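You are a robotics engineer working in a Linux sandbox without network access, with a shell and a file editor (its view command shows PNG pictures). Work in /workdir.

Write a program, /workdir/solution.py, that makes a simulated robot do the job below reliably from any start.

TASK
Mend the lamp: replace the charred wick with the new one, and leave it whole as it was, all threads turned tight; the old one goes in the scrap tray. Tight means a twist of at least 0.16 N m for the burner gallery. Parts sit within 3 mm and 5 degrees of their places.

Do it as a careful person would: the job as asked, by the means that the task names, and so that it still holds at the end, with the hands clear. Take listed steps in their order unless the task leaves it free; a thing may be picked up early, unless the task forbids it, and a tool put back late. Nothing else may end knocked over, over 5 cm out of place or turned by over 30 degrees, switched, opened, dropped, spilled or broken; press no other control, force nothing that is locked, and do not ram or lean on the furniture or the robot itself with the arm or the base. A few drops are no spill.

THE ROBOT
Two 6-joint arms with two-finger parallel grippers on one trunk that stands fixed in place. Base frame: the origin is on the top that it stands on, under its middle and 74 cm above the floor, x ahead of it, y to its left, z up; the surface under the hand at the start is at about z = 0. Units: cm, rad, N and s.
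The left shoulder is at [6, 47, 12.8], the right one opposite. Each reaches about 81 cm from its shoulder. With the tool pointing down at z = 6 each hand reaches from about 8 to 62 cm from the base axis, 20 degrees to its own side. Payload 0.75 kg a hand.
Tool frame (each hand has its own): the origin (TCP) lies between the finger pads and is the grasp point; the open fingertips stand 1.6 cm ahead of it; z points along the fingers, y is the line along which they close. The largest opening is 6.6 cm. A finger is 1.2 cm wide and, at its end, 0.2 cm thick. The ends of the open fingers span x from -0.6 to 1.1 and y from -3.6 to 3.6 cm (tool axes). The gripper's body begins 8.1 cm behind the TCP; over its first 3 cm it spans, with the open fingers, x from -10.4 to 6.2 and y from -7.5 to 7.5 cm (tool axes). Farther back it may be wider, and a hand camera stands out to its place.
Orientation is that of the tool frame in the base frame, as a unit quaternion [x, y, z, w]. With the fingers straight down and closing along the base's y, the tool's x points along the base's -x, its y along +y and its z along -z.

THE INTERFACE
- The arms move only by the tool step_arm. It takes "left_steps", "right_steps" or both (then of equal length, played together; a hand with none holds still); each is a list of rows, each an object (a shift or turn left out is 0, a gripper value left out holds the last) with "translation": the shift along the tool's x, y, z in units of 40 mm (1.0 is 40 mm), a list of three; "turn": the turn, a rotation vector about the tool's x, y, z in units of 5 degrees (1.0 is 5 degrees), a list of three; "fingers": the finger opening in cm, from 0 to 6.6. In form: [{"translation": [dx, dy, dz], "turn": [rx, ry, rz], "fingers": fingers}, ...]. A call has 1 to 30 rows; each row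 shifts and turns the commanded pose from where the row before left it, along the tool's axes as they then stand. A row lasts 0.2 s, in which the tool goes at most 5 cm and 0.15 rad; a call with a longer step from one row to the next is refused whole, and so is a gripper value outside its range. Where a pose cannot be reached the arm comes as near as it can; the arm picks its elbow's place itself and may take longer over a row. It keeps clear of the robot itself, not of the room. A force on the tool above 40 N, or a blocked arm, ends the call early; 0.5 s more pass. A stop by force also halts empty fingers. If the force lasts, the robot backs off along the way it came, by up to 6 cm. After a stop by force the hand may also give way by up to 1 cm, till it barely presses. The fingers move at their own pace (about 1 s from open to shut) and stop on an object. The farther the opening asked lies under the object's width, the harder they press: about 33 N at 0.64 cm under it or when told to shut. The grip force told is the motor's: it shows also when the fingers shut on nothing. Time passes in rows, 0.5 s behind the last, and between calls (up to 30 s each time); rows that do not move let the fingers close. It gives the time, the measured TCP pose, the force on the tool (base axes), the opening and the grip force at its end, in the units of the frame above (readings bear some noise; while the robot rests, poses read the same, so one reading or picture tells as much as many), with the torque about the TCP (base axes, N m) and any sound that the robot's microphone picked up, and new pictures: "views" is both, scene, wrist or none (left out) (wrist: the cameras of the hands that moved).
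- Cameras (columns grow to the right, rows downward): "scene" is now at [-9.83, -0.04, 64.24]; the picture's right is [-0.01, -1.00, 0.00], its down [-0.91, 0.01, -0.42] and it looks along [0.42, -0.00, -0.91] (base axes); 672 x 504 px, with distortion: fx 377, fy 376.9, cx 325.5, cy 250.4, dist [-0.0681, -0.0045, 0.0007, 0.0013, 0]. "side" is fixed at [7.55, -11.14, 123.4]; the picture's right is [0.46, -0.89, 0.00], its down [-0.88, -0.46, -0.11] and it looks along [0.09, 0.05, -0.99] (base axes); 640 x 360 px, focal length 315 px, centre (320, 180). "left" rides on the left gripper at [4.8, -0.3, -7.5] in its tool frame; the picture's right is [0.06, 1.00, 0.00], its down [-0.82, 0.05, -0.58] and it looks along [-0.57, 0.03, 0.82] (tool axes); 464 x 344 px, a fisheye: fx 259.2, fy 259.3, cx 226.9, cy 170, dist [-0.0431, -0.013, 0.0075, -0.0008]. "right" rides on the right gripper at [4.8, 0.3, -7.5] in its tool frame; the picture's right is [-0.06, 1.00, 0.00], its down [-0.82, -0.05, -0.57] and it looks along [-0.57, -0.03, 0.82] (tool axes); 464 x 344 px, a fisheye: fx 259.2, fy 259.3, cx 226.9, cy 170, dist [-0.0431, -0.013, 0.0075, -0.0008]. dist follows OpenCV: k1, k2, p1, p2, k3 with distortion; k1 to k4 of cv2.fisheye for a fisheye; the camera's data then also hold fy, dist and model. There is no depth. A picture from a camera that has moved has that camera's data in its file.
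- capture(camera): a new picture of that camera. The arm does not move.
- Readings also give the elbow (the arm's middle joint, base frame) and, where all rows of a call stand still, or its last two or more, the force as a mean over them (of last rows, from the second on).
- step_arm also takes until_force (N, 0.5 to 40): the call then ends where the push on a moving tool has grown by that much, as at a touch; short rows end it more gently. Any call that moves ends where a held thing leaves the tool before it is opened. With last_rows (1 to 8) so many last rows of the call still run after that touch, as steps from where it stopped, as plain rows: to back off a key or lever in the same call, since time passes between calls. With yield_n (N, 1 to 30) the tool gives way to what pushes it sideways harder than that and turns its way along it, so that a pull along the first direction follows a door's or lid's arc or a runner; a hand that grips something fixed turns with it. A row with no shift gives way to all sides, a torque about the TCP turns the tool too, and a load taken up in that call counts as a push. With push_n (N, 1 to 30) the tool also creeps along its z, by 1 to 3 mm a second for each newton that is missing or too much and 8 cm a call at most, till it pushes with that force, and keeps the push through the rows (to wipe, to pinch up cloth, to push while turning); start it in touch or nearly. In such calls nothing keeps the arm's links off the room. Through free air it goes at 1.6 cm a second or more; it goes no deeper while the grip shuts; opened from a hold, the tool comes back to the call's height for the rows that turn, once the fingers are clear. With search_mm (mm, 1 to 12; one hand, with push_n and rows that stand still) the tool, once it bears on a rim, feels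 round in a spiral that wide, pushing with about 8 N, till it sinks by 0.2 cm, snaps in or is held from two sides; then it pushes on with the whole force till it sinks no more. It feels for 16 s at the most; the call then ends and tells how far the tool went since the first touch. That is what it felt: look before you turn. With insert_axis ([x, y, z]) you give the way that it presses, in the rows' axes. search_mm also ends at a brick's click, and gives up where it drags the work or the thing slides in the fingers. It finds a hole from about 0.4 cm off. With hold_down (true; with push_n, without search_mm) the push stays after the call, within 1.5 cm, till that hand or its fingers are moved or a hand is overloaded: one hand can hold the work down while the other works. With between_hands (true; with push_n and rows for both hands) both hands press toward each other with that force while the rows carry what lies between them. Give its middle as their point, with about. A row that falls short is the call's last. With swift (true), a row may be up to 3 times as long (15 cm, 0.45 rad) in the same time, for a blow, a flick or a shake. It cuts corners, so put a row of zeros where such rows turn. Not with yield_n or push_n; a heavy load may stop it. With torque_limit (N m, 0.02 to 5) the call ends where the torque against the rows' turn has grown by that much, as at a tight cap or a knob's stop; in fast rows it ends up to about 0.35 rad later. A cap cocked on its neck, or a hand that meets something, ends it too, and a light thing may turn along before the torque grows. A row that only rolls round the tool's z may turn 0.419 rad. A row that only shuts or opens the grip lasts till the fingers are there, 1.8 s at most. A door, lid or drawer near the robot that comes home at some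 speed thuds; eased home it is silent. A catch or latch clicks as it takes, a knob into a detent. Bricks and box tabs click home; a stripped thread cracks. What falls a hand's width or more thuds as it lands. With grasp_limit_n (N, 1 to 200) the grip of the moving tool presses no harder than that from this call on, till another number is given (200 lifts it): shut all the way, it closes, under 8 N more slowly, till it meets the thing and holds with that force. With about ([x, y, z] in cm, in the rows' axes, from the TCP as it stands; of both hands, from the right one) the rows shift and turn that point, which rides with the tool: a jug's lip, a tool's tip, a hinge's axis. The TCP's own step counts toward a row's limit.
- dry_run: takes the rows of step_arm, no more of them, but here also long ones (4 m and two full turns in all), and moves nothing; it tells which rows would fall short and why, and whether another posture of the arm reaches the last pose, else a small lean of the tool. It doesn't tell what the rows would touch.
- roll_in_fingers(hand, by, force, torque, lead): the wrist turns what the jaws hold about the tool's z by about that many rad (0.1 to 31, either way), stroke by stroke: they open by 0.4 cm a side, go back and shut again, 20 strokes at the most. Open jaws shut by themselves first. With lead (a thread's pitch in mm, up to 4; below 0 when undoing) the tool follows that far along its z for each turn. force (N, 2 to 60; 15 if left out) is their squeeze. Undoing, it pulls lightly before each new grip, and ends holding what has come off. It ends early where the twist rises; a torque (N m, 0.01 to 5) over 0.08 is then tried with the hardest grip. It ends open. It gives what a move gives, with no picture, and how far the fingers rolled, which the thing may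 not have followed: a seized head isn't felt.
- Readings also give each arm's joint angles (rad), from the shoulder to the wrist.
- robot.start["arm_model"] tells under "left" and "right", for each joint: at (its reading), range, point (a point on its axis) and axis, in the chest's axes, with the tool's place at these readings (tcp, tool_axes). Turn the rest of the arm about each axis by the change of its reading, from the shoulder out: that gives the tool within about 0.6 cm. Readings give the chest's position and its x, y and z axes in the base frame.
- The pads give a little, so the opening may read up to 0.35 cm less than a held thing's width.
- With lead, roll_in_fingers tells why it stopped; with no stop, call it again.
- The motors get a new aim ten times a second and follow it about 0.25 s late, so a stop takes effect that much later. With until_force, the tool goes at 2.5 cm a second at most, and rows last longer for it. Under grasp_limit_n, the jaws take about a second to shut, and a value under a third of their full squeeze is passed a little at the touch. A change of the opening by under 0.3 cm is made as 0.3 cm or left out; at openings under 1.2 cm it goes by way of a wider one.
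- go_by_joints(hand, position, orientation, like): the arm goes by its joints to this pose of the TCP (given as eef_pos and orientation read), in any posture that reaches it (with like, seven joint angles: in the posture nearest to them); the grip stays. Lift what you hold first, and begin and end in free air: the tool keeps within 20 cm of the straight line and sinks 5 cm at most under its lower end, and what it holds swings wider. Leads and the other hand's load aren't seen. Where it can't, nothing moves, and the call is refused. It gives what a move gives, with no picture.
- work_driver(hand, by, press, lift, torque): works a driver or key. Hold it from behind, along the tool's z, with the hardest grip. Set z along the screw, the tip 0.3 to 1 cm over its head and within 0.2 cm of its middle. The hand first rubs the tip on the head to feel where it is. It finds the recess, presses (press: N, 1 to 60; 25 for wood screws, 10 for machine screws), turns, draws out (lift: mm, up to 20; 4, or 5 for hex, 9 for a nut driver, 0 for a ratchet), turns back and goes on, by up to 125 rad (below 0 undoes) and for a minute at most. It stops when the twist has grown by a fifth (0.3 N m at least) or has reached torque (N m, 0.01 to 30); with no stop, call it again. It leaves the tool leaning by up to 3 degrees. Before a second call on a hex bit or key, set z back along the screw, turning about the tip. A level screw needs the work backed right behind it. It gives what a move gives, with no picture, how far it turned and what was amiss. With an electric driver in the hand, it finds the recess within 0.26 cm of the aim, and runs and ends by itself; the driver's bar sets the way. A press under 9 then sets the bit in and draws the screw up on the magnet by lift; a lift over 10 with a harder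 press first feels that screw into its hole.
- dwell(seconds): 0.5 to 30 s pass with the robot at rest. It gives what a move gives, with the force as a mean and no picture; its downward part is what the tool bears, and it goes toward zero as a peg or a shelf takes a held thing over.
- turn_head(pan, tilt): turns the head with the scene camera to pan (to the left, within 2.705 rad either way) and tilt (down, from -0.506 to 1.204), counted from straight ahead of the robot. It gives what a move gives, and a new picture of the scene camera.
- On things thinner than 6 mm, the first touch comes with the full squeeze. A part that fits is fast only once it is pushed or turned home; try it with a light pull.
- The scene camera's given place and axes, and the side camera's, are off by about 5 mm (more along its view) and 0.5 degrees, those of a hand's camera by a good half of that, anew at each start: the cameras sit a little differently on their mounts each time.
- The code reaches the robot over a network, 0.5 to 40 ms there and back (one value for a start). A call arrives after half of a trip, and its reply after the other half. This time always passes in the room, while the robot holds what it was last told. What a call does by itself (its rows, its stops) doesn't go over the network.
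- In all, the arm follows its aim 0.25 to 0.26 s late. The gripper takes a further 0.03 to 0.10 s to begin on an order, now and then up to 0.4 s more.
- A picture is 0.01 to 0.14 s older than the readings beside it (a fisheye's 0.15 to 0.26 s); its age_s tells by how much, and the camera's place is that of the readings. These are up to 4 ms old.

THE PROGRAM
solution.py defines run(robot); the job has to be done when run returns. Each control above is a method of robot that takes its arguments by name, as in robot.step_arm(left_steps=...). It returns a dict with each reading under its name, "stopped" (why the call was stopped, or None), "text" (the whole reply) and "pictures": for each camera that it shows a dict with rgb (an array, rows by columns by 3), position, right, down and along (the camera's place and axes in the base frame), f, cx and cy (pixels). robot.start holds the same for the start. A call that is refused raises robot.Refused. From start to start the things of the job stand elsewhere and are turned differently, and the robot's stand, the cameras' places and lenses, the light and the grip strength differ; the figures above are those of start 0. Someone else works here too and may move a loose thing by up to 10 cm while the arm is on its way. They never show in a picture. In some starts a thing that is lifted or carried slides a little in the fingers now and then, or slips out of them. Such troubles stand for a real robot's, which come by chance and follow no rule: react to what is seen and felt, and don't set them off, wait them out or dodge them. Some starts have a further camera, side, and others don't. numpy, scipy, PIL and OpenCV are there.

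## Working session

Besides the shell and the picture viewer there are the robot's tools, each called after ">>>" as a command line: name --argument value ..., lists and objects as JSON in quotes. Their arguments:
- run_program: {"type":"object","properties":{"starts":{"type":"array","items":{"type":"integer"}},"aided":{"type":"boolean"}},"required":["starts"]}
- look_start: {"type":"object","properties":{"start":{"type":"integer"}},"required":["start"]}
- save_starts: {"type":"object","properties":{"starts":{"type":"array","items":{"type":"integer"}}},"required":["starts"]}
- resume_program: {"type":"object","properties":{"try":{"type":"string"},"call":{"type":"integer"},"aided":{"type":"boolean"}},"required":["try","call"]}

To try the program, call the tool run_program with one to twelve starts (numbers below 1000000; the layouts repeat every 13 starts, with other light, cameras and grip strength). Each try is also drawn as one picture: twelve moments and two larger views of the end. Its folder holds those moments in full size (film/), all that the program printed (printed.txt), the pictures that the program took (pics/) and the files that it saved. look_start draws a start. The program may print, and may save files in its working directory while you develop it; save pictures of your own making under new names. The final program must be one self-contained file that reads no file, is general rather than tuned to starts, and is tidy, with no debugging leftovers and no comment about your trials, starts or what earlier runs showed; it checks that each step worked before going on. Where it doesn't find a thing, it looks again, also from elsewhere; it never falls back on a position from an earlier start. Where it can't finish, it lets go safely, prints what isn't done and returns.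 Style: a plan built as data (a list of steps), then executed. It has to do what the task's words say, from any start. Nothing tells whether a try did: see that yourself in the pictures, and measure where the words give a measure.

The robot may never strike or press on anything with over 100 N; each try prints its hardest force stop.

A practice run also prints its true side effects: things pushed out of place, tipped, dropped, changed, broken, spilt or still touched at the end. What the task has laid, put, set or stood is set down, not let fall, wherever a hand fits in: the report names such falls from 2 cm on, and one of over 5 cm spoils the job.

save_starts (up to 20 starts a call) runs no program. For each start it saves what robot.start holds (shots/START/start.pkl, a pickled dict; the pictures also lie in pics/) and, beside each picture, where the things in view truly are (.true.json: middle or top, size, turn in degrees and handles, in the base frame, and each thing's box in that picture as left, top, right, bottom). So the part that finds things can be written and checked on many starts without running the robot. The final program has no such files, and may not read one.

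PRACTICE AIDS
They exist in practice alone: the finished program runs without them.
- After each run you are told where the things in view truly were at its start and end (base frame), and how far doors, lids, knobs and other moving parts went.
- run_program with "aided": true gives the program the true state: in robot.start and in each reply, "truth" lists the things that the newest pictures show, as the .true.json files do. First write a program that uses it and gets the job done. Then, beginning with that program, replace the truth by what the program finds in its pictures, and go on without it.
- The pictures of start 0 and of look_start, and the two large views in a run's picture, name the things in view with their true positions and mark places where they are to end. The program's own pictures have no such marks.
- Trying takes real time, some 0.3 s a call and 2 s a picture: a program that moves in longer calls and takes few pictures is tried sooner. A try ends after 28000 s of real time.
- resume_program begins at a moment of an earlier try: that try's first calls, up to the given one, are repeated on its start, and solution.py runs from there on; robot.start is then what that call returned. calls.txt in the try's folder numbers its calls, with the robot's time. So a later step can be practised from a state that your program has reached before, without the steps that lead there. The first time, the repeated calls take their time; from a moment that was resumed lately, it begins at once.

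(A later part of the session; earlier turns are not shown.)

```bash
cd /workdir && cat src/c_things.py src/d_arm.py
```

```text
# ---------------------------------------------------------------- the things of the job

BASE = Shape(
    [(0, 0, 'vague'), (6.15, 0), (6.21, 0.45, 'brass'), (2.3, 1.98), (2.4, 2.66), (4.01, 3.59), (4.89, 4.47),
     (5.51, 5.66), (5.52, 6.36), (4.8, 7.96), (4.2, 8.45), (2.84, 8.95), (2.0, 9.2, 'vague'), (2.05, 10.4),
     (0.99, 10.4, 'brass'), (0.97, 13.77, 'gilt'), (0.76, 13.76, 'dark'), (0.76, 10.5), (0, 10.5)],
    [(6.87, 13.03, 'brass'), (7.98, 12.98), (8.24, 14.0), (7.8, 13.23), (6.87, 13.05)])
HOLDER = Shape([(0, 0, 'vague'), (2.6, 0, 'brass'), (2.6, 1.6), (0.75, 1.6, 'plain'), (0, 1.6)])
TRAY_PATTERN = [(-8, 8, -6.5, 6.5, -0.15), (-7, 7, -5.6, 5.6, -0.5), (-5.8, 5.8, -4.4, 4.6, 0.15),
                (-4.5, 4.5, 0.45, 3.55, 1.0), (-3.7, 3.7, 1.3, 2.7, 0.35)]
LEAFLET_PATTERN = [(-25, 21, -3.5, 0, 0.0), (-25, -21.5, 0, 2, 0.0), (-21, 21, 0, 2, 1.0)]
LEAFLET_PRISM = (22.5, [(-0.5, 0), (13.2, 27), (19.5, 0)])
TRAY_PRISM = (6.5, [(-5, 0), (-5, 2.2), (5, 2.2), (5, 0)])
TRAY_FLOOR = 0.4


@dataclass(eq=False)
class Part:
    name: str
    shape: Shape
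    home: float       # height of its foot on the lamp
    entry: float      # height of its foot where it first meets the lamp
    grip: float       # height above its foot at which it is taken
    bite: tuple       # the point of the tool that goes there
    width: float      # what the jaws read on it
    squeeze: float    # N
    leans: tuple      # leans of the tool that suit it, best first
    slack: float = 0.3    # cm off its seat from which it is seated anew


SHADE = Part('shade', Shape(
    [(7.47, 0, 'green'), (7.27, 1.79), (6.67, 2.95), (5.76, 4.6), (4.2, 5.7), (2.88, 6.57), (2.93, 8.19),
     (2.71, 8.17, 'white'), (2.72, 6.55, 'plain'), (5.6, 4.6), (7.35, 0)]),
    home=13.2, entry=24.7, grip=7.5, bite=(0.3, 0, 1.0), width=5.85, squeeze=20, leans=(25, 32, 40), slack=0.2)
CHIMNEY = Part('chimney', Shape(
    [(2.5, 0, 'mirror'), (2.65, 1.4), (2.97, 4.9), (2.58, 6.6), (2.07, 8.75), (2.04, 13.35, 'white'),
     (2.05, 13.5), (1.85, 13.5), (1.86, 13.33)]),
    home=11.2, entry=15.5, grip=11.8, bite=(0.3, 0, 0.5), width=4.0, squeeze=12, leans=(20, 28, 36), slack=0.25)
SPREADER = Part('flame spreader', Shape(
    [(0, 0, 'vague'), (0.68, 0), (0.7, 2.2), (1.77, 2.22, 'mirror'), (1.78, 3.1, 'bevel'), (1.64, 3.3, 'mirror'),
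     (0, 3.3)]),
    home=12.2, entry=13.8, grip=2.8, bite=(0.35, 0, 0.7), width=3.45, squeeze=200, leans=(15, 22, 30))
GALLERY = Part('burner gallery', Shape(
    [(2.1, 0, 'vague'), (2.6, 0, 'brass'), (2.6, 1.7), (2.84, 3.36), (2.53, 1.7), (1.96, 1.7), (1.96, 3.98, 'gilt'),
     (1.64, 3.98, 'dark'), (1.6, 2.0, 'vague'), (1.6, 1.0), (2.1, 1.0), (2.1, 0)]),
    home=9.2, entry=14.0, grip=2.5, bite=(0, 0, 0), width=5.45, squeeze=200, leans=(0,))
OLD_WICK = Part('charred wick', Shape(
    [(1.16, 0, 'vague'), (1.9, 0), (1.9, 0.2), (1.53, 0.2), (1.53, 1.2, 'dark'), (1.53, 3.55), (1.16, 3.55),
     (1.16, 2.4, 'vague'), (1.16, 0)]),
    home=10.4, entry=13.8, grip=2.8, bite=(0.35, 0, 0.7), width=2.98, squeeze=10, leans=(10, 20))
NEW_WICK = Part('new wick', Shape(
    [(1.16, 0, 'vague'), (1.9, 0), (1.9, 0.2), (1.54, 0.2, 'plain'), (1.55, 1.67, 'blue'), (1.5, 1.87, 'plain'),
     (1.53, 3.55, 'white'), (1.16, 3.55, 'dark'), (1.14, 1.0, 'vague'), (1.16, 0)]),
    home=10.4, entry=13.8, grip=2.8, bite=(0.35, 0, 0.7), width=2.98, squeeze=10, leans=(10, 20, 30))
WHOLE_LAMP = BASE.carrying(SHADE.shape, SHADE.home).carrying(CHIMNEY.shape, CHIMNEY.home)

THREAD_PITCH, THREAD_TURNS = 0.2, 3
TIGHT = 0.30          # N m above the running twist; the job asks for 0.16


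# ---------------------------------------------------------------- the arms

JOINTS = [0, 1, 3, 4, 5, 6]                                  # the third of the seven readings is no joint
PLAY = np.array([5.0, 7.5, 8.0, 2.0, 2.5, 3.5]) * 1e-3       # rad by which friction holds a joint behind its order
LEAST_MOVE = np.array([1.0, 0.9, 1.2, 2.0, 2.0, 4.0]) * 1e-3
STIFFNESS = np.array([200, 250, 200, 80, 80, 10]) * 100.0    # N cm for a rad
OPEN = 6.6

# The inner edge of a finger as its camera sees it, and the outlines of what it hides (tool frame, jaws shut).
FINGER_EDGE = np.array([(1.604, 1.971, -2.2), (0.886, 0.028, 1.704), (-0.11, -0.005, 1.615), (-2.562, 0.69, -5.0)])
FINGER_OUTLINES = [np.vstack([FINGER_EDGE, [(-3.1, 0.85, -6.6), (-3, 4, -7), (1.8, 2.9, -4)]]),
                   np.array([(2.1, 0.9, -3.2), (2.1, 3.2, -3.2), (2.1, 3.4, -4.8), (0, 4, -7.2), (-3, 4, -7.2),
                             (-3, 0.9, -7.2)])]

# Balls (x, y, z, radius) that fill a finger and the rest of the hand, in the tool frame.
FINGER_BALLS = np.array([(0.4, 0.2, 1.1, 0.7), (0.2, 0.7, -0.6, 1.2), (0, 1.2, -2.6, 1.8), (-1, 1.4, -5.2, 1.9),
                         (1, 1.4, -5.2, 1.9)])
HAND_BALLS = np.array([(-0.3, y, -8.7, 2.1) for y in (-5.8, -3, 0, 3, 5.8)]
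                      + [(4.7, y, -8.4, 1.8) for y in (-1, 1)] + [(3.8, 0, -10.5, 2.0)]
                      + [(x, 0, -11.5, 2.7) for x in (-5, -8.2)] + [(0, 0, z, 3.8) for z in (-13, -16.5, -20)])


class Chain:
    """The kinematics of one arm; joint angles may come in batches."""

    def __init__(self, start, side):
        model = {key: np.array(value) for key, value in start['arm_model'][side].items()}
        chest, axes = np.array(start['chest position']), np.array(start['chest axes'])
        self.zero, self.range = model['at'][JOINTS], model['range'][JOINTS]
        self.points, self.axes = model['point'][JOINTS] @ axes + chest, model['axis'][JOINTS] @ axes
        self.axes /= norm(self.axes, axis=1, keepdims=True)
        self.skews = np.cross(np.eye(3), self.axes[:, None])
        self.tcp = model['tcp'] @ axes + chest
        self.tool = Rotation.from_matrix((model['tool_axes'] @ axes).T).as_matrix()
        self.shoulder, self.sense = self.points[1], np.sign(self.axes[0, 2])

    def corrected(self, errors):
        """The chain with six joint offsets and a turn of the tool."""
        other = copy.copy(self)
        other.zero, other.tool = self.zero - errors[:6], self.tool @ turn_by(errors[6:9])
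        return other

    def links(self, q):
        """The tool's place and frame, and a point and the axis of each joint."""
        angle = (q - self.zero)[..., None, None]
        turns = np.eye(3) + np.sin(angle) * self.skews + (1 - np.cos(angle)) * self.skews @ self.skews
        frame, shift, points, axes = turns[..., 0, :, :] * 0 + np.eye(3), 0.0, [], []
        for i in range(6):
            points.append(frame @ self.points[i] + shift)
            axes.append(frame @ self.axes[i])
            frame = frame @ turns[..., i, :, :]
            shift = points[-1] - frame @ self.points[i]
        return frame @ self.tcp + shift, frame @ self.tool, np.stack(points, -2), np.stack(axes, -2)

    def pose(self, q):
        return self.links(q)[:2]

    def heading(self, point):
        away = point - self.shoulder
        return np.degrees(np.arctan2(away[..., 1], away[..., 0]))

    def solve(self, place, frame, q, locked=()):
        """Joint angles for a pose, from q on, and by how much (cm) they miss it."""
        for _ in range(40):
            tcp, tool, points, axes = self.links(q)
            miss = np.concatenate([place - tcp, 20 * turn_of(frame @ np.swapaxes(tool, -1, -2))], -1)
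            jac = np.concatenate([np.cross(axes, tcp[..., None, :] - points), 20 * axes], -1)
            jac[..., list(locked), :] = 0
            step = np.linalg.solve(jac @ np.swapaxes(jac, -1, -2) + 0.5 * np.eye(6), jac @ miss[..., None])[..., 0]
            most = np.abs(step).max(-1, keepdims=True)
            q = np.clip(q + step / np.maximum(1, most / 0.3), self.range[:, 0] + 0.02, self.range[:, 1] - 0.02)
            if most.max() < 2e-5:
                break
        return q, norm(miss, axis=-1)

    def posture(self, place, frame):
        """Joint angles for a pose with the elbow up and the forearm unrolled, and their miss."""
        heading = np.radians(self.heading(place - 20 * frame[..., 2]))
        twist = heading - np.arctan2(-frame[..., 0, 1], frame[..., 1, 1]) + np.pi
        q = np.zeros(heading.shape + (6,)) + [0, 0, 1.2, 0, 1.2, 0]
        q[..., 0], q[..., 5] = self.sense * heading, self.sense * (twist % (2 * np.pi) - np.pi)
        return self.solve(place, frame, self.solve(place, frame, q, locked=[3])[0])

    def balls(self, q, opening, load=()):
        """Centres and radii of balls that fill the forearm, the hand and its load."""
        tcp, tool, points, _ = self.links(q)
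        finger = FINGER_BALLS + [0, opening / 2, 0, 0]
        local = np.vstack([finger, finger * [1, -1, 1, 1], HAND_BALLS, np.reshape(load, (-1, 4))])
        hand = tcp[..., None, :] + local[:, :3] @ np.swapaxes(tool, -1, -2)
        elbow, wrist = points[..., 2:3, :], (tcp - 20 * tool[..., 2])[..., None, :]
        forearm = elbow + np.linspace(0, 0.85, 6)[:, None] * (wrist - elbow)
        return np.concatenate([hand, forearm], -2), np.r_[local[:, 3], np.full(6, 4.5)]


class Arm:
    """One arm, steered by its joints so that their friction is made up for."""

    def __init__(self, robot, side):
        self.robot, self.side, self.other = robot, side, None
        self.motor = self.chain = Chain(robot.start, side)
        self.errors, self.heard = np.zeros(9), ''
        self.friction = np.c_[np.zeros(6), PLAY]                 # per joint: bias and play of its order
        self.doubt = np.array([np.diag([0.004, 0.25 * play]) ** 2 for play in PLAY])
        self.read(robot.start)
        self.order = self.q
        camera, (tcp, tool) = Picture(robot.start['pictures'][side]), self.motor.pose(self.q)
        self.mount = (tool.T @ (camera.place - tcp), tool.T @ camera.frame)

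    def read(self, reply):
        own = {key[len(self.side) + 1:]: value for key, value in reply.items() if key.startswith(self.side + '_')}
        tool = Rotation.from_quat(own['orientation']).as_matrix()
        self.q = self.motor.solve(np.array(own['eef_pos']), tool, np.array(own['joint angles'])[JOINTS])[0]
        self.opening, self.torque = own['gripper_width'], np.array(own['torque'])
        self.force = np.array(own.get('mean force', own['contact_force']))
        self.heard += str(reply.get('heard') or '')
        if reply.get('stopped'):
            self.order = self.q

    def send(self, rows, **options):
        for first in range(0, len(rows), 30):
            reply = self.robot.step_arm(**{self.side + '_steps': rows[first:first + 30]}, **options)
            self.read(reply)
            self.other.read(reply)
            if reply['stopped']:
                raise Trouble(f"the {self.side} arm was stopped: {reply['stopped']}")
        return reply

    def pose(self):
        return self.chain.pose(self.q)

    def rows_to(self, order):
        """The rows that take the standing order to a new one."""
        count = int(np.abs(order - self.order).sum() / 0.14) + 1
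        while True:
            places, frames = self.motor.pose(np.linspace(self.order, order, count + 1))
            shifts = np.einsum('nij,ni->nj', frames[:-1], np.diff(places, axis=0))
            if norm(shifts, axis=1).max() < 4.5:
                break
            count += 1
        turns = np.degrees(turn_of(np.swapaxes(frames[:-1], 1, 2) @ frames[1:]))
        self.order = order
        return [{'translation': (shift / 4).tolist(), 'turn': (turn / 5).tolist()} for shift, turn in zip(shifts, turns)]

    def follow(self, path, learn=True):
        """Go through a list of joint angles. In free air, learn from where the joints come to rest."""
        start = aim = self.q
        way, rows = np.zeros(6), []
        for q in path:
            moves = np.abs(q - aim) > LEAST_MOVE
            way, aim = np.where(moves, np.sign(q - aim), way), np.where(moves, q, aim)
            rows += self.rows_to(aim + self.friction[:, 0] + way * self.friction[:, 1])
        self.send(rows + [{}, {}])
        if learn:
            self.doubt[:, 0, 0] += 4e-4 ** 2 + 3e-3 ** 2 * np.abs(self.q - start).sum()
            basis = np.c_[np.ones(6), way] * np.abs(way)[:, None]
            spread = np.einsum('jab,jb->ja', self.doubt, basis)
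            gain = spread / ((spread * basis).sum(1, keepdims=True) + 2e-3 ** 2)
            self.friction += gain * np.clip(aim - self.q, -0.01, 0.01)[:, None]
            self.doubt -= gain[:, :, None] * spread[:, None, :]

    def relax(self):
        self.follow([self.q], learn=False)

    def line(self, place, frame, pace):
        """Joint angles along the straight way to a pose, `pace` cm a row."""
        tcp, tool = self.pose()
        turn = turn_of(tool.T @ frame)
        count = int(max(norm(place - tcp), 15 * norm(turn)) / pace) + 1
        path = [self.q]
        for share in np.arange(1, count + 1) / count:
            q, miss = self.chain.solve(tcp + share * (place - tcp), tool @ turn_by(share * turn), path[-1])
            if miss > 0.6:
                raise Trouble(f'the {self.side} arm cannot reach {np.round(place)}')
            path.append(q)
        return path[1:]

    def move(self, place, frame=None, pace=1.2, within=0.3, learn=True):
        """Go straight to a pose, and correct till the tool is within so many cm."""
        frame = self.pose()[1] if frame is None else frame
        for _ in range(5):
            self.follow(self.line(place, frame, pace), learn)
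            tcp, tool = self.pose()
            if norm(tcp - place) < within and np.degrees(norm(turn_of(tool.T @ frame))) < 0.3 + 3 * within:
                break

    def feel_down(self, goal, frame, touch, beyond):
        """Step down through the goal till something resists, or `beyond` it; tells how far past it the tool got.

        Nothing is expected in its way till `touch` cm past the goal (negative: before it)."""
        ahead = past = goal[2] - self.pose()[0][2]
        while past < beyond:
            ahead += 0.2
            self.follow([self.chain.solve(goal - ahead * UP, frame, self.q)[0]], learn=ahead < touch)
            past = goal[2] - self.pose()[0][2]
            if self.force[2] + 10 * (ahead - past) > (12 if ahead < touch else 9.5):
                break
        return past

    def press(self, place, frame, force):
        """Order the soft joints so far beyond a pose that the tool, if it is held there, presses with a force."""
        q = self.chain.solve(place, frame, self.q)[0]
        tcp, _, points, axes = self.chain.links(q)
        self.follow([q + np.cross(axes, tcp - points) @ force / STIFFNESS], learn=False)

    def jaws(self, opening, squeeze=200):
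        self.send([{'fingers': float(min(opening, OPEN))}], grasp_limit_n=squeeze)
        self.send([{}, {}])
        self.doubt[:, 0, 0] += 2e-3 ** 2

    def look(self):
        """A picture of the hand's camera, placed by the corrected chain, with the fingers masked."""
        picture = Picture(self.send([{}], views='wrist')['pictures'][self.side])
        picture.q, picture.opening = self.q, self.opening
        return self.placed(picture)

    def placed(self, picture):
        v, u = np.indices(picture.hidden.shape)
        mask = (np.hypot(u - picture.centre[0], v - picture.centre[1]) > 0.95 * picture.focal[0]).astype(np.uint8)
        for corners in FINGER_OUTLINES:
            border = np.linspace(corners, np.roll(corners, -1, 0), 8, axis=1).reshape(-1, 3) + [0, picture.opening / 2, 0]
            for mirror in (1, -1):
                pixels = picture.seen_from(*self.mount).pixels(border * [1, mirror, 1])
                cv2.fillPoly(mask, [np.round(pixels).astype(np.int32)], 1)
        picture.hidden = cv2.dilate(mask, np.ones((7, 7), np.uint8)) > 0
        tcp, tool = self.chain.pose(picture.q)
        return picture.seen_from(tcp + tool @ self.mount[0], tool @ self.mount[1])

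    def find_mount(self, picture):
        """Correct the camera's place on the hand by the fingers' edges in a picture."""
        points, tangents = [], []
        for mirror in (1, -1):
            corners = (FINGER_EDGE + [0, picture.opening / 2, 0]) * [1, mirror, 1]
            for a, b, span in zip(corners, corners[1:], [(0.3, 0.95, 16), (0.2, 0.8, 8), (0.04, 0.9, 24)]):
                points += [a + share * (b - a) for share in np.linspace(*span)]
                tangents += [mirror * (a - b)] * span[2]
        points, count, (place, frame) = np.array(points), len(points), self.mount
        normals = normals_of(picture.seen_from(place, frame), points, np.array(tangents))

        def pixels(x):
            return picture.seen_from(place + x[:3], frame @ turn_by(x[3:])).pixels(points)

        dim = cv2.GaussianBlur(np.minimum(picture.rgb.max(2), 100).astype(np.float32), (0, 0), 1.5)
        shifts = np.stack(np.meshgrid(*[np.arange(-0.8, 0.81, 0.16)] * 3), -1).reshape(-1, 1, 3)
        tried = picture.seen_from(place, frame).pixels(points - shifts)
        contrast = (sample(dim, tried + 2 * normals) - sample(dim, tried - 2 * normals)).mean(1)
        x = np.r_[shifts[contrast.argmax(), 0], 0, 0, 0]
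        for reach in (5, 4, 3, 2, 2):
            edges = Edges(points, pixels(x), normals, np.tile(GREY, (count, 1)), np.zeros(count, bool))
            targets, strength = seek_edges(picture.blurred(0.6), edges, reach, 6)
            x = least_squares(lambda x: np.r_[((pixels(x) - targets) * normals).sum(1) * (strength > 0) / 0.4,
                                              x / np.repeat([0.3, 0.005], 3)], x, count, 2, reach)
        self.mount = (place + x[:3], frame @ turn_by(x[3:]))

    def calibrate(self, views, landmark):
        """Fit the joints' offsets to views (q, Pose in the tool frame) of one upright point; tells where that lies."""
        q = np.array([q for q, _ in views])
        points, axes = np.array([(seen.foot, seen.axis) for _, seen in views]).transpose(1, 0, 2)[..., None]
        spreads = np.r_[0.04, 0.015, 0.015, [0.05] * 3, [0.005] * 3, 0.5, 0.5]

        def residuals(x):
            tcp, tool = self.motor.corrected(x).pose(q)
            off = tcp + (tool @ points)[..., 0] - landmark - flat(x[9:])
            return np.r_[off.ravel() / 0.1, (tool @ axes)[:, :2].ravel() / 0.004, x / spreads]

        x = least_squares(residuals, np.r_[self.errors, 0, 0], 5 * len(views), 6, 2.5)
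        if np.abs(residuals(x)[:3 * len(views)]).max() > 8:
            raise Trouble(f'the views of the {self.side} camera do not agree')
        self.errors, self.chain = x[:9], self.motor.corrected(x)
        return landmark + flat(x[9:])
```

```bash
cd /workdir && cat src/e_room.py && sed -n 1,330p src/f_job.py
```

```text
# ---------------------------------------------------------------- room to move

# Upright cylinders (radius, bottom, top) round the lamp's axis and the robot's fixed parts.
BASE_BULK = [(6.3, 0, 9), (8.3, 7.5, 14)]
ARM_STAND = [(11.5, 0, 2), (7, 0, 17)]
TRUNK = [(5.5, 0, 6), (4.3, 0, 12)]
MAST_BALLS = np.vstack([np.linspace((0, 0, 10, 3), (-17.5, 0, 54, 3), 20), (-16, 0, 63, 10)])
MARGINS = (3.0, 2.0, 1.0)                        # cm that a route keeps clear, best first
SWEEP = np.array([45, 45, 35, 15, 20, 5])        # about how many cm the hand sweeps for a rad of each joint


def bulk_of(shape, bottom=0.0):
    """Stacked cylinders (radius, bottom, top) that hold a shape."""
    cuts = np.linspace(0, shape.height, 4 if shape.radius > 4 else 2)
    radii, heights = shape.circles.T
    return [(radii[heights >= low - 1].max(), bottom + low, bottom + high) for low, high in zip(cuts, cuts[1:])]


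def balls_of(shape, pose):
    """Points (balls without radius) round a shape in a pose."""
    points = [r * level(azimuth) + z * UP for r, low, high in bulk_of(shape)
              for z in np.linspace(low, high, 2 + int((high - low) / 3)) for azimuth in np.arange(0, 360, 360 / (6 + int(r)))]
    return np.c_[pose.foot + points @ frame_along(pose.axis).T, np.zeros(len(points))]


def prism(centre, yaw, half_width, section):
    """The sides of a prism that lies along a yaw; its section lists (depth, height) corners."""
    return ConvexHull([centre + along * level(yaw) + depth * level(yaw + 90) + height * UP
                       for along in (-half_width, half_width) for depth, height in section]).equations


class Room:
    """What an arm has to keep clear of."""

    def __init__(self):
        self.cylinders, self.balls, self.hulls = np.array([(0, 0, *cylinder) for cylinder in TRUNK]), MAST_BALLS, []

    def add_cylinders(self, centre, cylinders):
        self.cylinders = np.vstack([self.cylinders] + [(*centre[:2], *cylinder) for cylinder in cylinders])

    def add_balls(self, centres, radii):
        self.balls = np.vstack([self.balls, np.c_[centres, radii]])

    def clearance(self, centres, radii, floor=True):
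        """The least gap between a set of balls (or each of a batch of sets) and the room."""
        x, y, r, low, high = self.cylinders.T
        aside = np.hypot(centres[..., :1] - x, centres[..., 1:2] - y) - r
        over = np.maximum(low - centres[..., 2:], centres[..., 2:] - high)
        gaps = [(np.hypot(np.maximum(aside, 0), np.maximum(over, 0)) + np.minimum(np.maximum(aside, over), 0)).min(-1),
                (cdist(centres.reshape(-1, 3), self.balls[:, :3]) - self.balls[:, 3]).min(1).reshape(centres.shape[:-1])]
        gaps += [-depth_in(hull, centres) for hull in self.hulls] + [centres[..., 2]] * floor
        return (np.min(gaps, 0) - radii).min(-1)


def waypoints(chain, ends):
    """Three sets of postures on a grid round the ends, with the tool held as at either end, or halfway."""
    places = chain.pose(ends)[0]
    headings, reaches = chain.heading(places), norm(flat(chain.shoulder) - places * [1, 1, 0], axis=1)
    grid = np.stack(np.meshgrid(np.r_[headings, headings.min() - 14:headings.max() + 15:10], np.r_[reaches, 22:57:7],
                                np.r_[places[:, 2] + 2, 12:45:5]), -1).reshape(-1, 3)
    stops = flat(chain.shoulder) + [reach * level(heading) + height * UP for heading, reach, height in grid]
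    for model in np.linspace(*ends, 3):
        place, frame = chain.pose(model)
        swing = np.radians(grid[:, :1] - chain.heading(place))
        q, miss = chain.solve(stops, turn_by(swing * UP) @ frame, model + chain.sense * swing * np.eye(6)[0])
        yield q[miss < 0.3]


def shortest_route(sets, free):
    """Corners of a short free way from the first node of the first set to its second one, or None."""
    nodes = np.vstack(sets)
    lengths = [cdist(nodes * SWEEP, each * SWEEP) for each in sets if len(each)]
    near = np.hstack([np.argsort(np.argsort(block, axis=1), axis=1) < 24 for block in lengths])
    near[:, :2] = False
    lengths = np.hstack(lengths)
    costs = csr_matrix((2 + lengths + lengths ** 2 / 30) * (near | near.T))
    for _ in range(200):
        onward, route = dijkstra(costs, indices=1, return_predecessors=True, limit=900)[1], [0]
        while onward[route[-1]] >= 0:
            route.append(onward[route[-1]])
        if route[-1] != 1:
            return None
        blocked = [(a, b) for a, b in zip(route, route[1:]) if not free(nodes[a], nodes[b])]
        for a, b in blocked:
            costs[a, b] = costs[b, a] = 999
        if not blocked:
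            corners = [0]
            while corners[-1] != 1:
                corners.append(next(b for b in route[::-1] if free(nodes[corners[-1]], nodes[b])))
            return list(nodes[corners[1:]])
    return None


def plan_route(arm, goal, room, load):
    """Corners, in joint angles, by which the arm gets to the goal clear of the room."""
    chain, ends = arm.chain, np.array([arm.q, goal])

    def gaps(q):
        return room.clearance(*chain.balls(q, arm.opening, load))

    def free(a, b):
        path = np.linspace(a, b, int(norm((a - b) * SWEEP) / 1.5) + 2)
        need = np.min(end_gaps - 0.3 + 0.12 * cdist(chain.pose(path)[0], places), axis=1)
        return (gaps(path) > np.minimum(need, margin)).all()

    places, end_gaps, margin = chain.pose(ends)[0], gaps(ends), MARGINS[0]
    if free(*ends):
        return [goal]
    sets = [(q, gaps(q)) for q in waypoints(chain, ends) if len(q)]
    for margin in MARGINS:
        corners = shortest_route([ends] + [q[gap > margin] for q, gap in sets], free)
        if corners:
            return corners
    raise Trouble(f'the {arm.side} arm finds no clear way to {np.round(places[1])}')


def eased_path(start, corners, pace):
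    """Rows of joint angles through the corners, slowing down at each."""
    path = []
    for a, b in zip([start] + corners, corners):
        span = max(norm((b - a) * [50, 50, 40, 20, 25, 0]), 20 * abs(b - a)[5])
        shares = np.linspace(0, 1, int(1.5 * span / pace) + 2)[1:, None]
        path += list(a + shares ** 2 * (3 - 2 * shares) * (b - a))
    return path


# ---------------------------------------------------------------- the job

WORK_AREA = np.array([20.0, -10.0, 0.0])
LAMP_VIEWS = [(15, 30, 8, 0), (15, 18, 22, 0), (11, 27, 25, 0), (8, 31, 15, 40), (6, 31, 15, -40)]  # back, up, lean, roll
STAND_OFF = 6.0                         # cm back along the fingers, where the hand looks before it grips
MOVED_AT_MOST = 12.0                    # cm round its last place in which a thing is sought first
FINGERTIP = FINGER_EDGE[1] * [1, 0, 1]
HOLD_LEAN, HOLD_SHORT, HOLD_HEIGHT = 60, 3.6, 1.0    # how the open left fingers stand astride the lamp's foot
HOLD_FORCE = 22.0
STROKE = 150                            # degrees that the wrist rolls to either side
NUDGES = [(0, 0), (0, 0), (0.12, 0), (-0.12, 0), (0, 0.12), (0, -0.12)]


class Job:
    """What is known of the bench, and the steps of the job. The right hand works; the left one steadies the lamp."""

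    def __init__(self, robot):
        self.robot = robot
        self.left, self.right = Arm(robot, 'left'), Arm(robot, 'right')
        self.left.other, self.right.other = self.right, self.left
        self.bench = self.lamp = self.tray = self.leaflet = self.holder = None
        self.mounted = [OLD_WICK, GALLERY, SPREADER, CHIMNEY, SHADE]
        self.loose = {}                          # part: its Pose on the bench
        self.held = self.in_hand = None          # the right hand's part, and its Pose in the tool frame
        self.steadied = None                     # the lamp's place and the left arm's order when that pressed
        self.unwound = 0.0                       # degrees by which the gallery is undone

    def pose_of(self, part):
        if part is self.held:
            return self.in_hand.out_of(*self.right.pose())
        return self.loose.get(part) or self.seat_of(part)

    def seat_of(self, part):
        risen = THREAD_PITCH * np.clip(self.unwound / 360, 0, THREAD_TURNS) * (part is GALLERY)
        return self.lamp.moved((part.home + risen) * UP)

    def note(self, part, loose=None, in_hand=None):
        """Keep in mind that a part is now loose, or in the hand, or else on the lamp."""
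        self.mounted = [other for other in self.mounted if other is not part] + [part] * (not (loose or in_hand))
        self.loose = {other: pose for other, pose in {**self.loose, part: loose}.items() if pose}
        if in_hand or self.held is part:
            self.held, self.in_hand = in_hand and part, in_hand

    # ------------------------------------------------------------ looking

    def overviews(self):
        """New wide pictures, from one place after another."""
        yield Picture(self.robot.capture(camera='scene')['pictures']['scene'])
        if 'side' in self.robot.start['pictures']:
            yield Picture(self.robot.capture(camera='side')['pictures']['side'])
        for pan in (-0.6, 0.5, 0.0):
            yield Picture(self.robot.turn_head(pan=pan, tilt=1.15)['pictures']['scene'])

    def scan(self, picture):
        """Find in a wide picture the things that are not known yet, and follow those that were moved."""
        def find(shape, known, first_guess, radius, others=()):
            guess, radius = (known.foot, MOVED_AT_MOST) if known else (first_guess, radius)
            seen = sight(picture, shape, [Pose(flat(guess), UP)], radius, others, tilt=0.3)
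            place = flat(seen.at(shape.height / 2))
            return Pose(place, UP) if seen.share > 0.72 and (not known or norm(place - guess) > 2.5) else known

        self.lamp = find(self.lamp_shape(), self.lamp, WORK_AREA, 32, self.round_about(self.left))
        if self.lamp is None:
            return
        if self.bench is None:
            self.bench = find_bench(picture, self.lamp.foot)
        if self.leaflet is None:
            score, *where = find_pattern(picture, LEAFLET_PATTERN, WORK_AREA, 55, 0, range(-150, -29, 3), 0.7, self.bench)
            self.leaflet = where if score > 0.55 else None
        self.find_tray(picture)
        lamp = [(self.lamp_shape(), self.lamp)]
        self.holder = find(HOLDER, self.holder, self.lamp.foot + [0, 15, 0], 25, lamp)
        if NEW_WICK not in self.mounted + [self.held]:
            wick = find(NEW_WICK.shape, self.loose.get(NEW_WICK), WORK_AREA, 42, lamp)
            if wick:
                self.note(NEW_WICK, loose=wick)

    def find_tray(self, picture):
        centre, radius = (self.tray[0], MOVED_AT_MOST) if self.tray else (WORK_AREA, 40)
        score, *where = find_pattern(picture, TRAY_PATTERN, centre, radius, TRAY_FLOOR, range(0, 360, 8), 0.4, self.bench)
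        if score > 0.45:
            self.tray = where
        return score > 0.45

    def lamp_shape(self):
        return WHOLE_LAMP if SHADE in self.mounted else BASE

    def round_about(self, arm, but=None):
        """The (shape, pose) of the parts on the open lamp and in the hand, which hide things in its pictures."""
        parts = [] if SHADE in self.mounted else self.mounted + [self.held] * (arm is self.right)
        return [(part.shape, self.pose_of(part)) for part in parts if part not in (None, but)]

    def see_lamp(self, arm, picture):
        """The lamp in a hand's picture, near where it was or else farther off."""
        shape, others = self.lamp_shape(), self.round_about(arm)
        seen = fit_shape(picture, shape, self.lamp, others, 12, tilt=1.5)
        for radius in (3, MOVED_AT_MOST):
            if seen.share < 0.65 or seen.count < 80:
                seen = sight(picture, shape, [self.lamp], radius, others if radius < 5 else [], 0.7, 1.5)
        if seen.share < 0.5 or seen.count < 60:
            raise Trouble('the lamp is not seen where it stood')
        if arm is self.right:
            self.lamp = seen.upright(13.5)
        return seen

    def see_part(self, part, picture, radius=1.0, guesses=None, tilt=2.0):
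        """A part near where it is thought to be, or None."""
        guesses = guesses or [self.pose_of(part).moved(rise * UP) for rise in (0, -0.4, 0.4)]
        others = self.round_about(self.right, part) + [(BASE, self.lamp)]
        seen = sight(picture, part.shape, guesses, radius, others, 0.7, tilt)
        return seen if seen.share > 0.6 and seen.count > 15 else None

    def see_held(self, picture):
        """Check that the part is still in the hand, and measure how it sits there: it may have slid or tipped."""
        part, (place, frame) = self.held, self.right.pose()
        if self.right.opening < part.width - 0.8:
            raise Trouble(f'the {part.name} has slipped out of the fingers')
        slid = [self.pose_of(part).moved(rise * UP) for rise in (0, -0.5, 0.5, -1.0, -1.5)]
        seen = self.see_part(part, picture, 0.8, slid, 4.0)
        if seen is None or seen.share < 0.75:
            tipped = [pose.tipped(angle * frame[:, 1], part.grip) for pose in slid for angle in (-0.18, 0.18)]
            seen = self.see_part(part, picture, 0.8, slid + tipped, 4.0)
        if seen is None:
            raise Trouble(f'the {part.name} is not seen well in the fingers')
        self.note(part, in_hand=seen.into(place, frame))

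    def view_lamp(self, arm, centre, back, height, lean, roll):
        """A hand's picture of the whole lamp, or None if there is no room to take it."""
        heading = arm.chain.heading(centre)
        frame = tool_frame(heading, lean, roll)
        places = flat(centre) + height * UP - np.outer(back + np.arange(0, 12, 2), level(heading))
        fine = self.ease(arm, places, np.array([frame] * len(places)), self.room(arm)) > 2
        if not fine.any():
            return None
        self.travel(arm, places[fine.argmax()], frame)
        return arm.look()

    def view_from_above(self, centre, height):
        """The right hand's picture of a place on the bench."""
        arm, options = self.right, []
        for swing, rise in np.ndindex(7, 4):
            azimuth = arm.chain.heading(centre) + 30 * (swing - 3)
            place, frame = flat(centre) + (height + 4 * rise) * UP - (3 + rise) * level(azimuth), tool_frame(azimuth, 10)
            options.append((self.ease(arm, place, frame, self.room(arm)) - 0.3 * abs(swing - 3) - 0.4 * rise, place, frame))
        self.travel(arm, *max(options, key=lambda option: option[0])[1:])
        return arm.look()

    def view_tray(self):
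        """Find the scrap tray from close by."""
        for height in (15, 22, 15):
            before = self.tray[0]
            picture = self.view_from_above(before, height)
            if self.find_tray(picture) and norm(self.tray[0] - before) < 3:
                return picture
        raise Trouble('the scrap tray is not seen where it stood')

    def search_for(self, part):
        """Look for a part that is not where it was: from above that place, then over the whole bench."""
        last = Pose(flat(self.pose_of(part).foot), UP)
        seen = self.see_part(part, self.view_from_above(last.foot, part.shape.height + 14), 16, [last])
        if seen is None or seen.share < 0.7:
            self.stand_clear(self.right)
            sightings = (self.see_part(part, picture, 30, [last], 0.3) for picture in self.overviews())
            seen = next((each for each in sightings if each and each.share > 0.72), None)
        if seen is None:
            raise Trouble(f'the {part.name} is not found standing on the bench')
        self.note(part, loose=Pose(flat(seen.foot), UP))

    # ------------------------------------------------------------ getting about

    def room(self, arm, but=()):
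        room = Room()
        for each in (self.left, self.right):
            room.add_cylinders(each.chain.shoulder, ARM_STAND)
        room.add_balls(*arm.other.chain.balls(arm.other.q, arm.other.opening))
        if self.lamp and 'lamp' not in but:
            room.add_cylinders(self.lamp.foot, BASE_BULK)
            for part in self.mounted:
                room.add_cylinders(self.lamp.foot, bulk_of(part.shape, part.home))
        for part, pose in self.loose.items():
            if part not in but:
                room.add_cylinders(pose.foot, bulk_of(part.shape))
        if self.holder:
            room.add_cylinders(self.holder.foot, bulk_of(HOLDER))
        room.hulls = [prism(*where, *size) for where, size in ((self.leaflet, LEAFLET_PRISM), (self.tray, TRAY_PRISM)) if where]
        return room

    def travel(self, arm, place, frame):
        goal, miss = arm.chain.posture(place, frame)
        if miss > 0.3:
            raise Trouble(f'the {arm.side} arm cannot reach {np.round(place)}')
        load = balls_of(self.held.shape, self.in_hand) if self.held and arm is self.right else ()
        arm.follow(eased_path(arm.q, plan_route(arm, goal, self.room(arm), load), 2.5))

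    def stand_clear(self, arm):
        self.travel(arm, flat(arm.chain.shoulder) + [24, 0, 36], tool_frame(0, 20))

    def ease(self, arm, places, frames, room, floor=True):
        """How well poses suit an arm: their clearance in cm, less if it is stretched or its wrist straight."""
        q, miss = arm.chain.posture(places, frames)
        gap = room.clearance(*arm.chain.balls(q, OPEN), floor)
        stretch = norm(places - 20 * frames[..., 2] - arm.chain.shoulder, axis=-1)
        merit = np.minimum(gap, 3) - 0.5 * np.maximum(stretch - 56, 0) - 8 * np.maximum(0.3 - np.abs(q[..., 4]), 0)
        return np.where(miss < 0.3, merit, -99)

    def hand_for(self, foot):
        """The tool's pose that holds the part upright with its foot there."""
        lean = np.degrees(np.arctan2(-self.in_hand.axis[0], -self.in_hand.axis[2]))
        frame = tool_frame(self.right.chain.heading(foot), lean)
        frame = turn_onto(frame @ self.in_hand.axis, UP) @ frame
        return foot - frame @ self.in_hand.foot, frame

    def way_to(self, part, pose):
        """The frame in which the hand best takes a part, so that it also gets it over the lamp."""
        arm, options = self.right, []
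        room = self.room(arm, [part, 'lamp'] if part in self.mounted else [part])
        for rank, lean in enumerate(part.leans):
            over = tool_frame(arm.chain.heading(self.lamp.foot), lean)
            high = self.ease(arm, self.lamp.at(part.entry + 1.5 + part.grip) - over @ part.bite, over, Room(), False)
            for swing in (0, -20, 20, -40, 40, -65, 65, -90, 90):
                frame = tool_frame(arm.chain.heading(pose.foot) + swing, lean)
                places = pose.at(part.grip) - frame @ part.bite - np.outer([0, STAND_OFF], frame[:, 2])
                merit = min(high, self.ease(arm, places, np.array([frame] * 2), room, False).min())
                options.append((merit - 0.25 * rank - 0.012 * abs(swing), merit, frame))
        _, merit, frame = max(options, key=lambda option: option[0])
        if merit < -2:
            raise Trouble(f'the hand cannot get at the {part.name}')
        return frame

    def way_to_foot(self):
        """The pose from which the left hand best reaches for the lamp's foot."""
        arm, options = self.left, []
        room = self.room(arm, ['lamp'])
        for swing in range(-40, 41, 8):
            azimuth = arm.chain.heading(self.lamp.foot) + swing
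            frame, inward = tool_frame(azimuth, HOLD_LEAN), level(azimuth)
            tips = flat(self.lamp.foot) + [HOLD_HEIGHT * UP - HOLD_SHORT * inward, 4 * UP - 10 * inward]
            places = tips - frame @ FINGERTIP
            merit = self.ease(arm, places, np.array([frame] * 2), room, False).min()
            options.append((merit - 0.015 * abs(swing), places[1], frame))
        return max(options, key=lambda option: option[0])[1:]

    def free_spot(self):
        """A place on the bench for the held part that is in the way of nothing still to be done."""
        arm, part = self.right, self.held
        headings, reaches = np.stack(np.meshgrid(np.arange(15, 130, 2.5), np.arange(20, 66, 1.5)), 0).reshape(2, -1)
        turns = turn_by(np.radians(headings)[:, None] * UP)
        spots = flat(arm.chain.shoulder) + reaches[:, None] * turns[..., 0]
        room, needed = self.room(arm), self.room(arm)
        needed.add_cylinders(self.lamp.foot, [(9, 0, 11), (13, 11, 40)])
        needed.add_balls(*self.left.chain.balls(self.left.chain.posture(*self.way_to_foot())[0], OPEN))
        visits = [self.tray[0]] + [pose.foot for other, pose in self.loose.items() if other is NEW_WICK]
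        for centre in visits:
            needed.add_cylinders(centre, [(5, 0, 5), (11, 5, 40)])
        body = balls_of(part.shape, Pose(np.zeros(3), UP))
        merit = np.minimum(needed.clearance(spots[:, None] + body[:, :3], 0, False), 3)
        merit = np.minimum(merit, depth_in(self.bench, spots) - part.shape.radius)
        keep = merit > 0
        spots, turns, reaches, merit = spots[keep], turns[keep], reaches[keep], merit[keep]
        ahead = flat(arm.chain.shoulder) + [40, 0, 0]
        place, frame = self.hand_for(ahead)
        places, frames = spots + turns @ (place - ahead), turns @ frame
        for shift in (0, 6 * UP, -STAND_OFF * frames[..., 2]) if len(spots) else ():
            merit = np.minimum(merit, self.ease(arm, places + shift, frames, room, False))
        if not (merit > 0.3).any():
            raise Trouble(f'there is no room for the {part.name}')
        apart = np.minimum(cdist(spots, visits).min(1), 35)
        awkward = 0.005 * np.abs(reaches - 42) + 1.5 * (spots[:, 0] < 12) * (spots[:, 1] > -18)
        return spots[np.argmax(merit + 0.003 * part.shape.height * apart - awkward - 99 * (merit <= 0.3))]

    # ------------------------------------------------------------ taking and leaving parts

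    def locate(self, part, picture):
        """Where a part is, by a close picture; None if it is not there."""
        if part in self.mounted:
            self.see_lamp(self.right, picture)
            return (self.see_part(part, picture) if part in (SHADE, CHIMNEY) else None) or self.seat_of(part)
        seen = self.see_part(part, picture, 2.0) or self.see_part(part, picture, MOVED_AT_MOST)
        if seen:
            self.note(part, loose=seen.upright(part.grip))
        return seen and self.loose[part]

    def approach(self, part):
        """Bring the open hand before a part; its pose as seen from there, and the frame to take it in."""
        arm = self.right
        for _ in range(4):
            expected = self.pose_of(part)
            frame = self.way_to(part, expected)
            self.travel(arm, expected.at(part.grip) - frame @ part.bite - STAND_OFF * frame[:, 2], frame)
            pose = self.locate(part, arm.look())
            if pose is None:
                self.search_for(part)
            elif norm(pose.at(part.grip) - expected.at(part.grip)) < 2:
                return pose, frame
        raise Trouble(f'the {part.name} does not stay where it is seen')

    def grip(self, part, pose, frame):
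        """Close the hand on a part, coming along the fingers."""
        arm, place = self.right, pose.at(part.grip) - frame @ part.bite
        arm.move(place - 2.5 * frame[:, 2], frame, within=0.15)
        arm.move(place, frame, pace=0.5, within=0.1)
        arm.jaws(0, part.squeeze)
        if abs(arm.opening - part.width) > 0.45:
            raise Trouble(f'the jaws read {arm.opening} cm on the {part.name}')

    def let_go(self):
        arm = self.right
        arm.relax()
        arm.jaws(OPEN)
        place, frame = arm.pose()
        arm.move(place - 2.5 * frame[:, 2], frame, pace=0.5)
        arm.move(place - STAND_OFF * frame[:, 2], frame)

    def pull(self, most):
        """Draw upward with a force that grows to so many newtons; tells whether the gripped part came free."""
        arm = self.right
        arm.heard, (place, frame) = '', arm.pose()
        for force in np.arange(1.5, most, 1.5):
            arm.press(place + 0.04 * force * UP, frame, 0.5 * force * UP)
            if arm.pose()[0][2] > place[2] + 0.5 or arm.force[2] < -35:
                break
        if arm.heard or (arm.pose()[0][2] > place[2] + 0.5 and arm.force[2] > -15):
            return True
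        arm.move(place, frame, pace=0.3, learn=False)
        return False

    def lift(self, part, pose, most=32):
        """Lift the gripped part from that pose till it is clear; tells whether it came."""
        arm = self.right
        place, frame = arm.pose()
```

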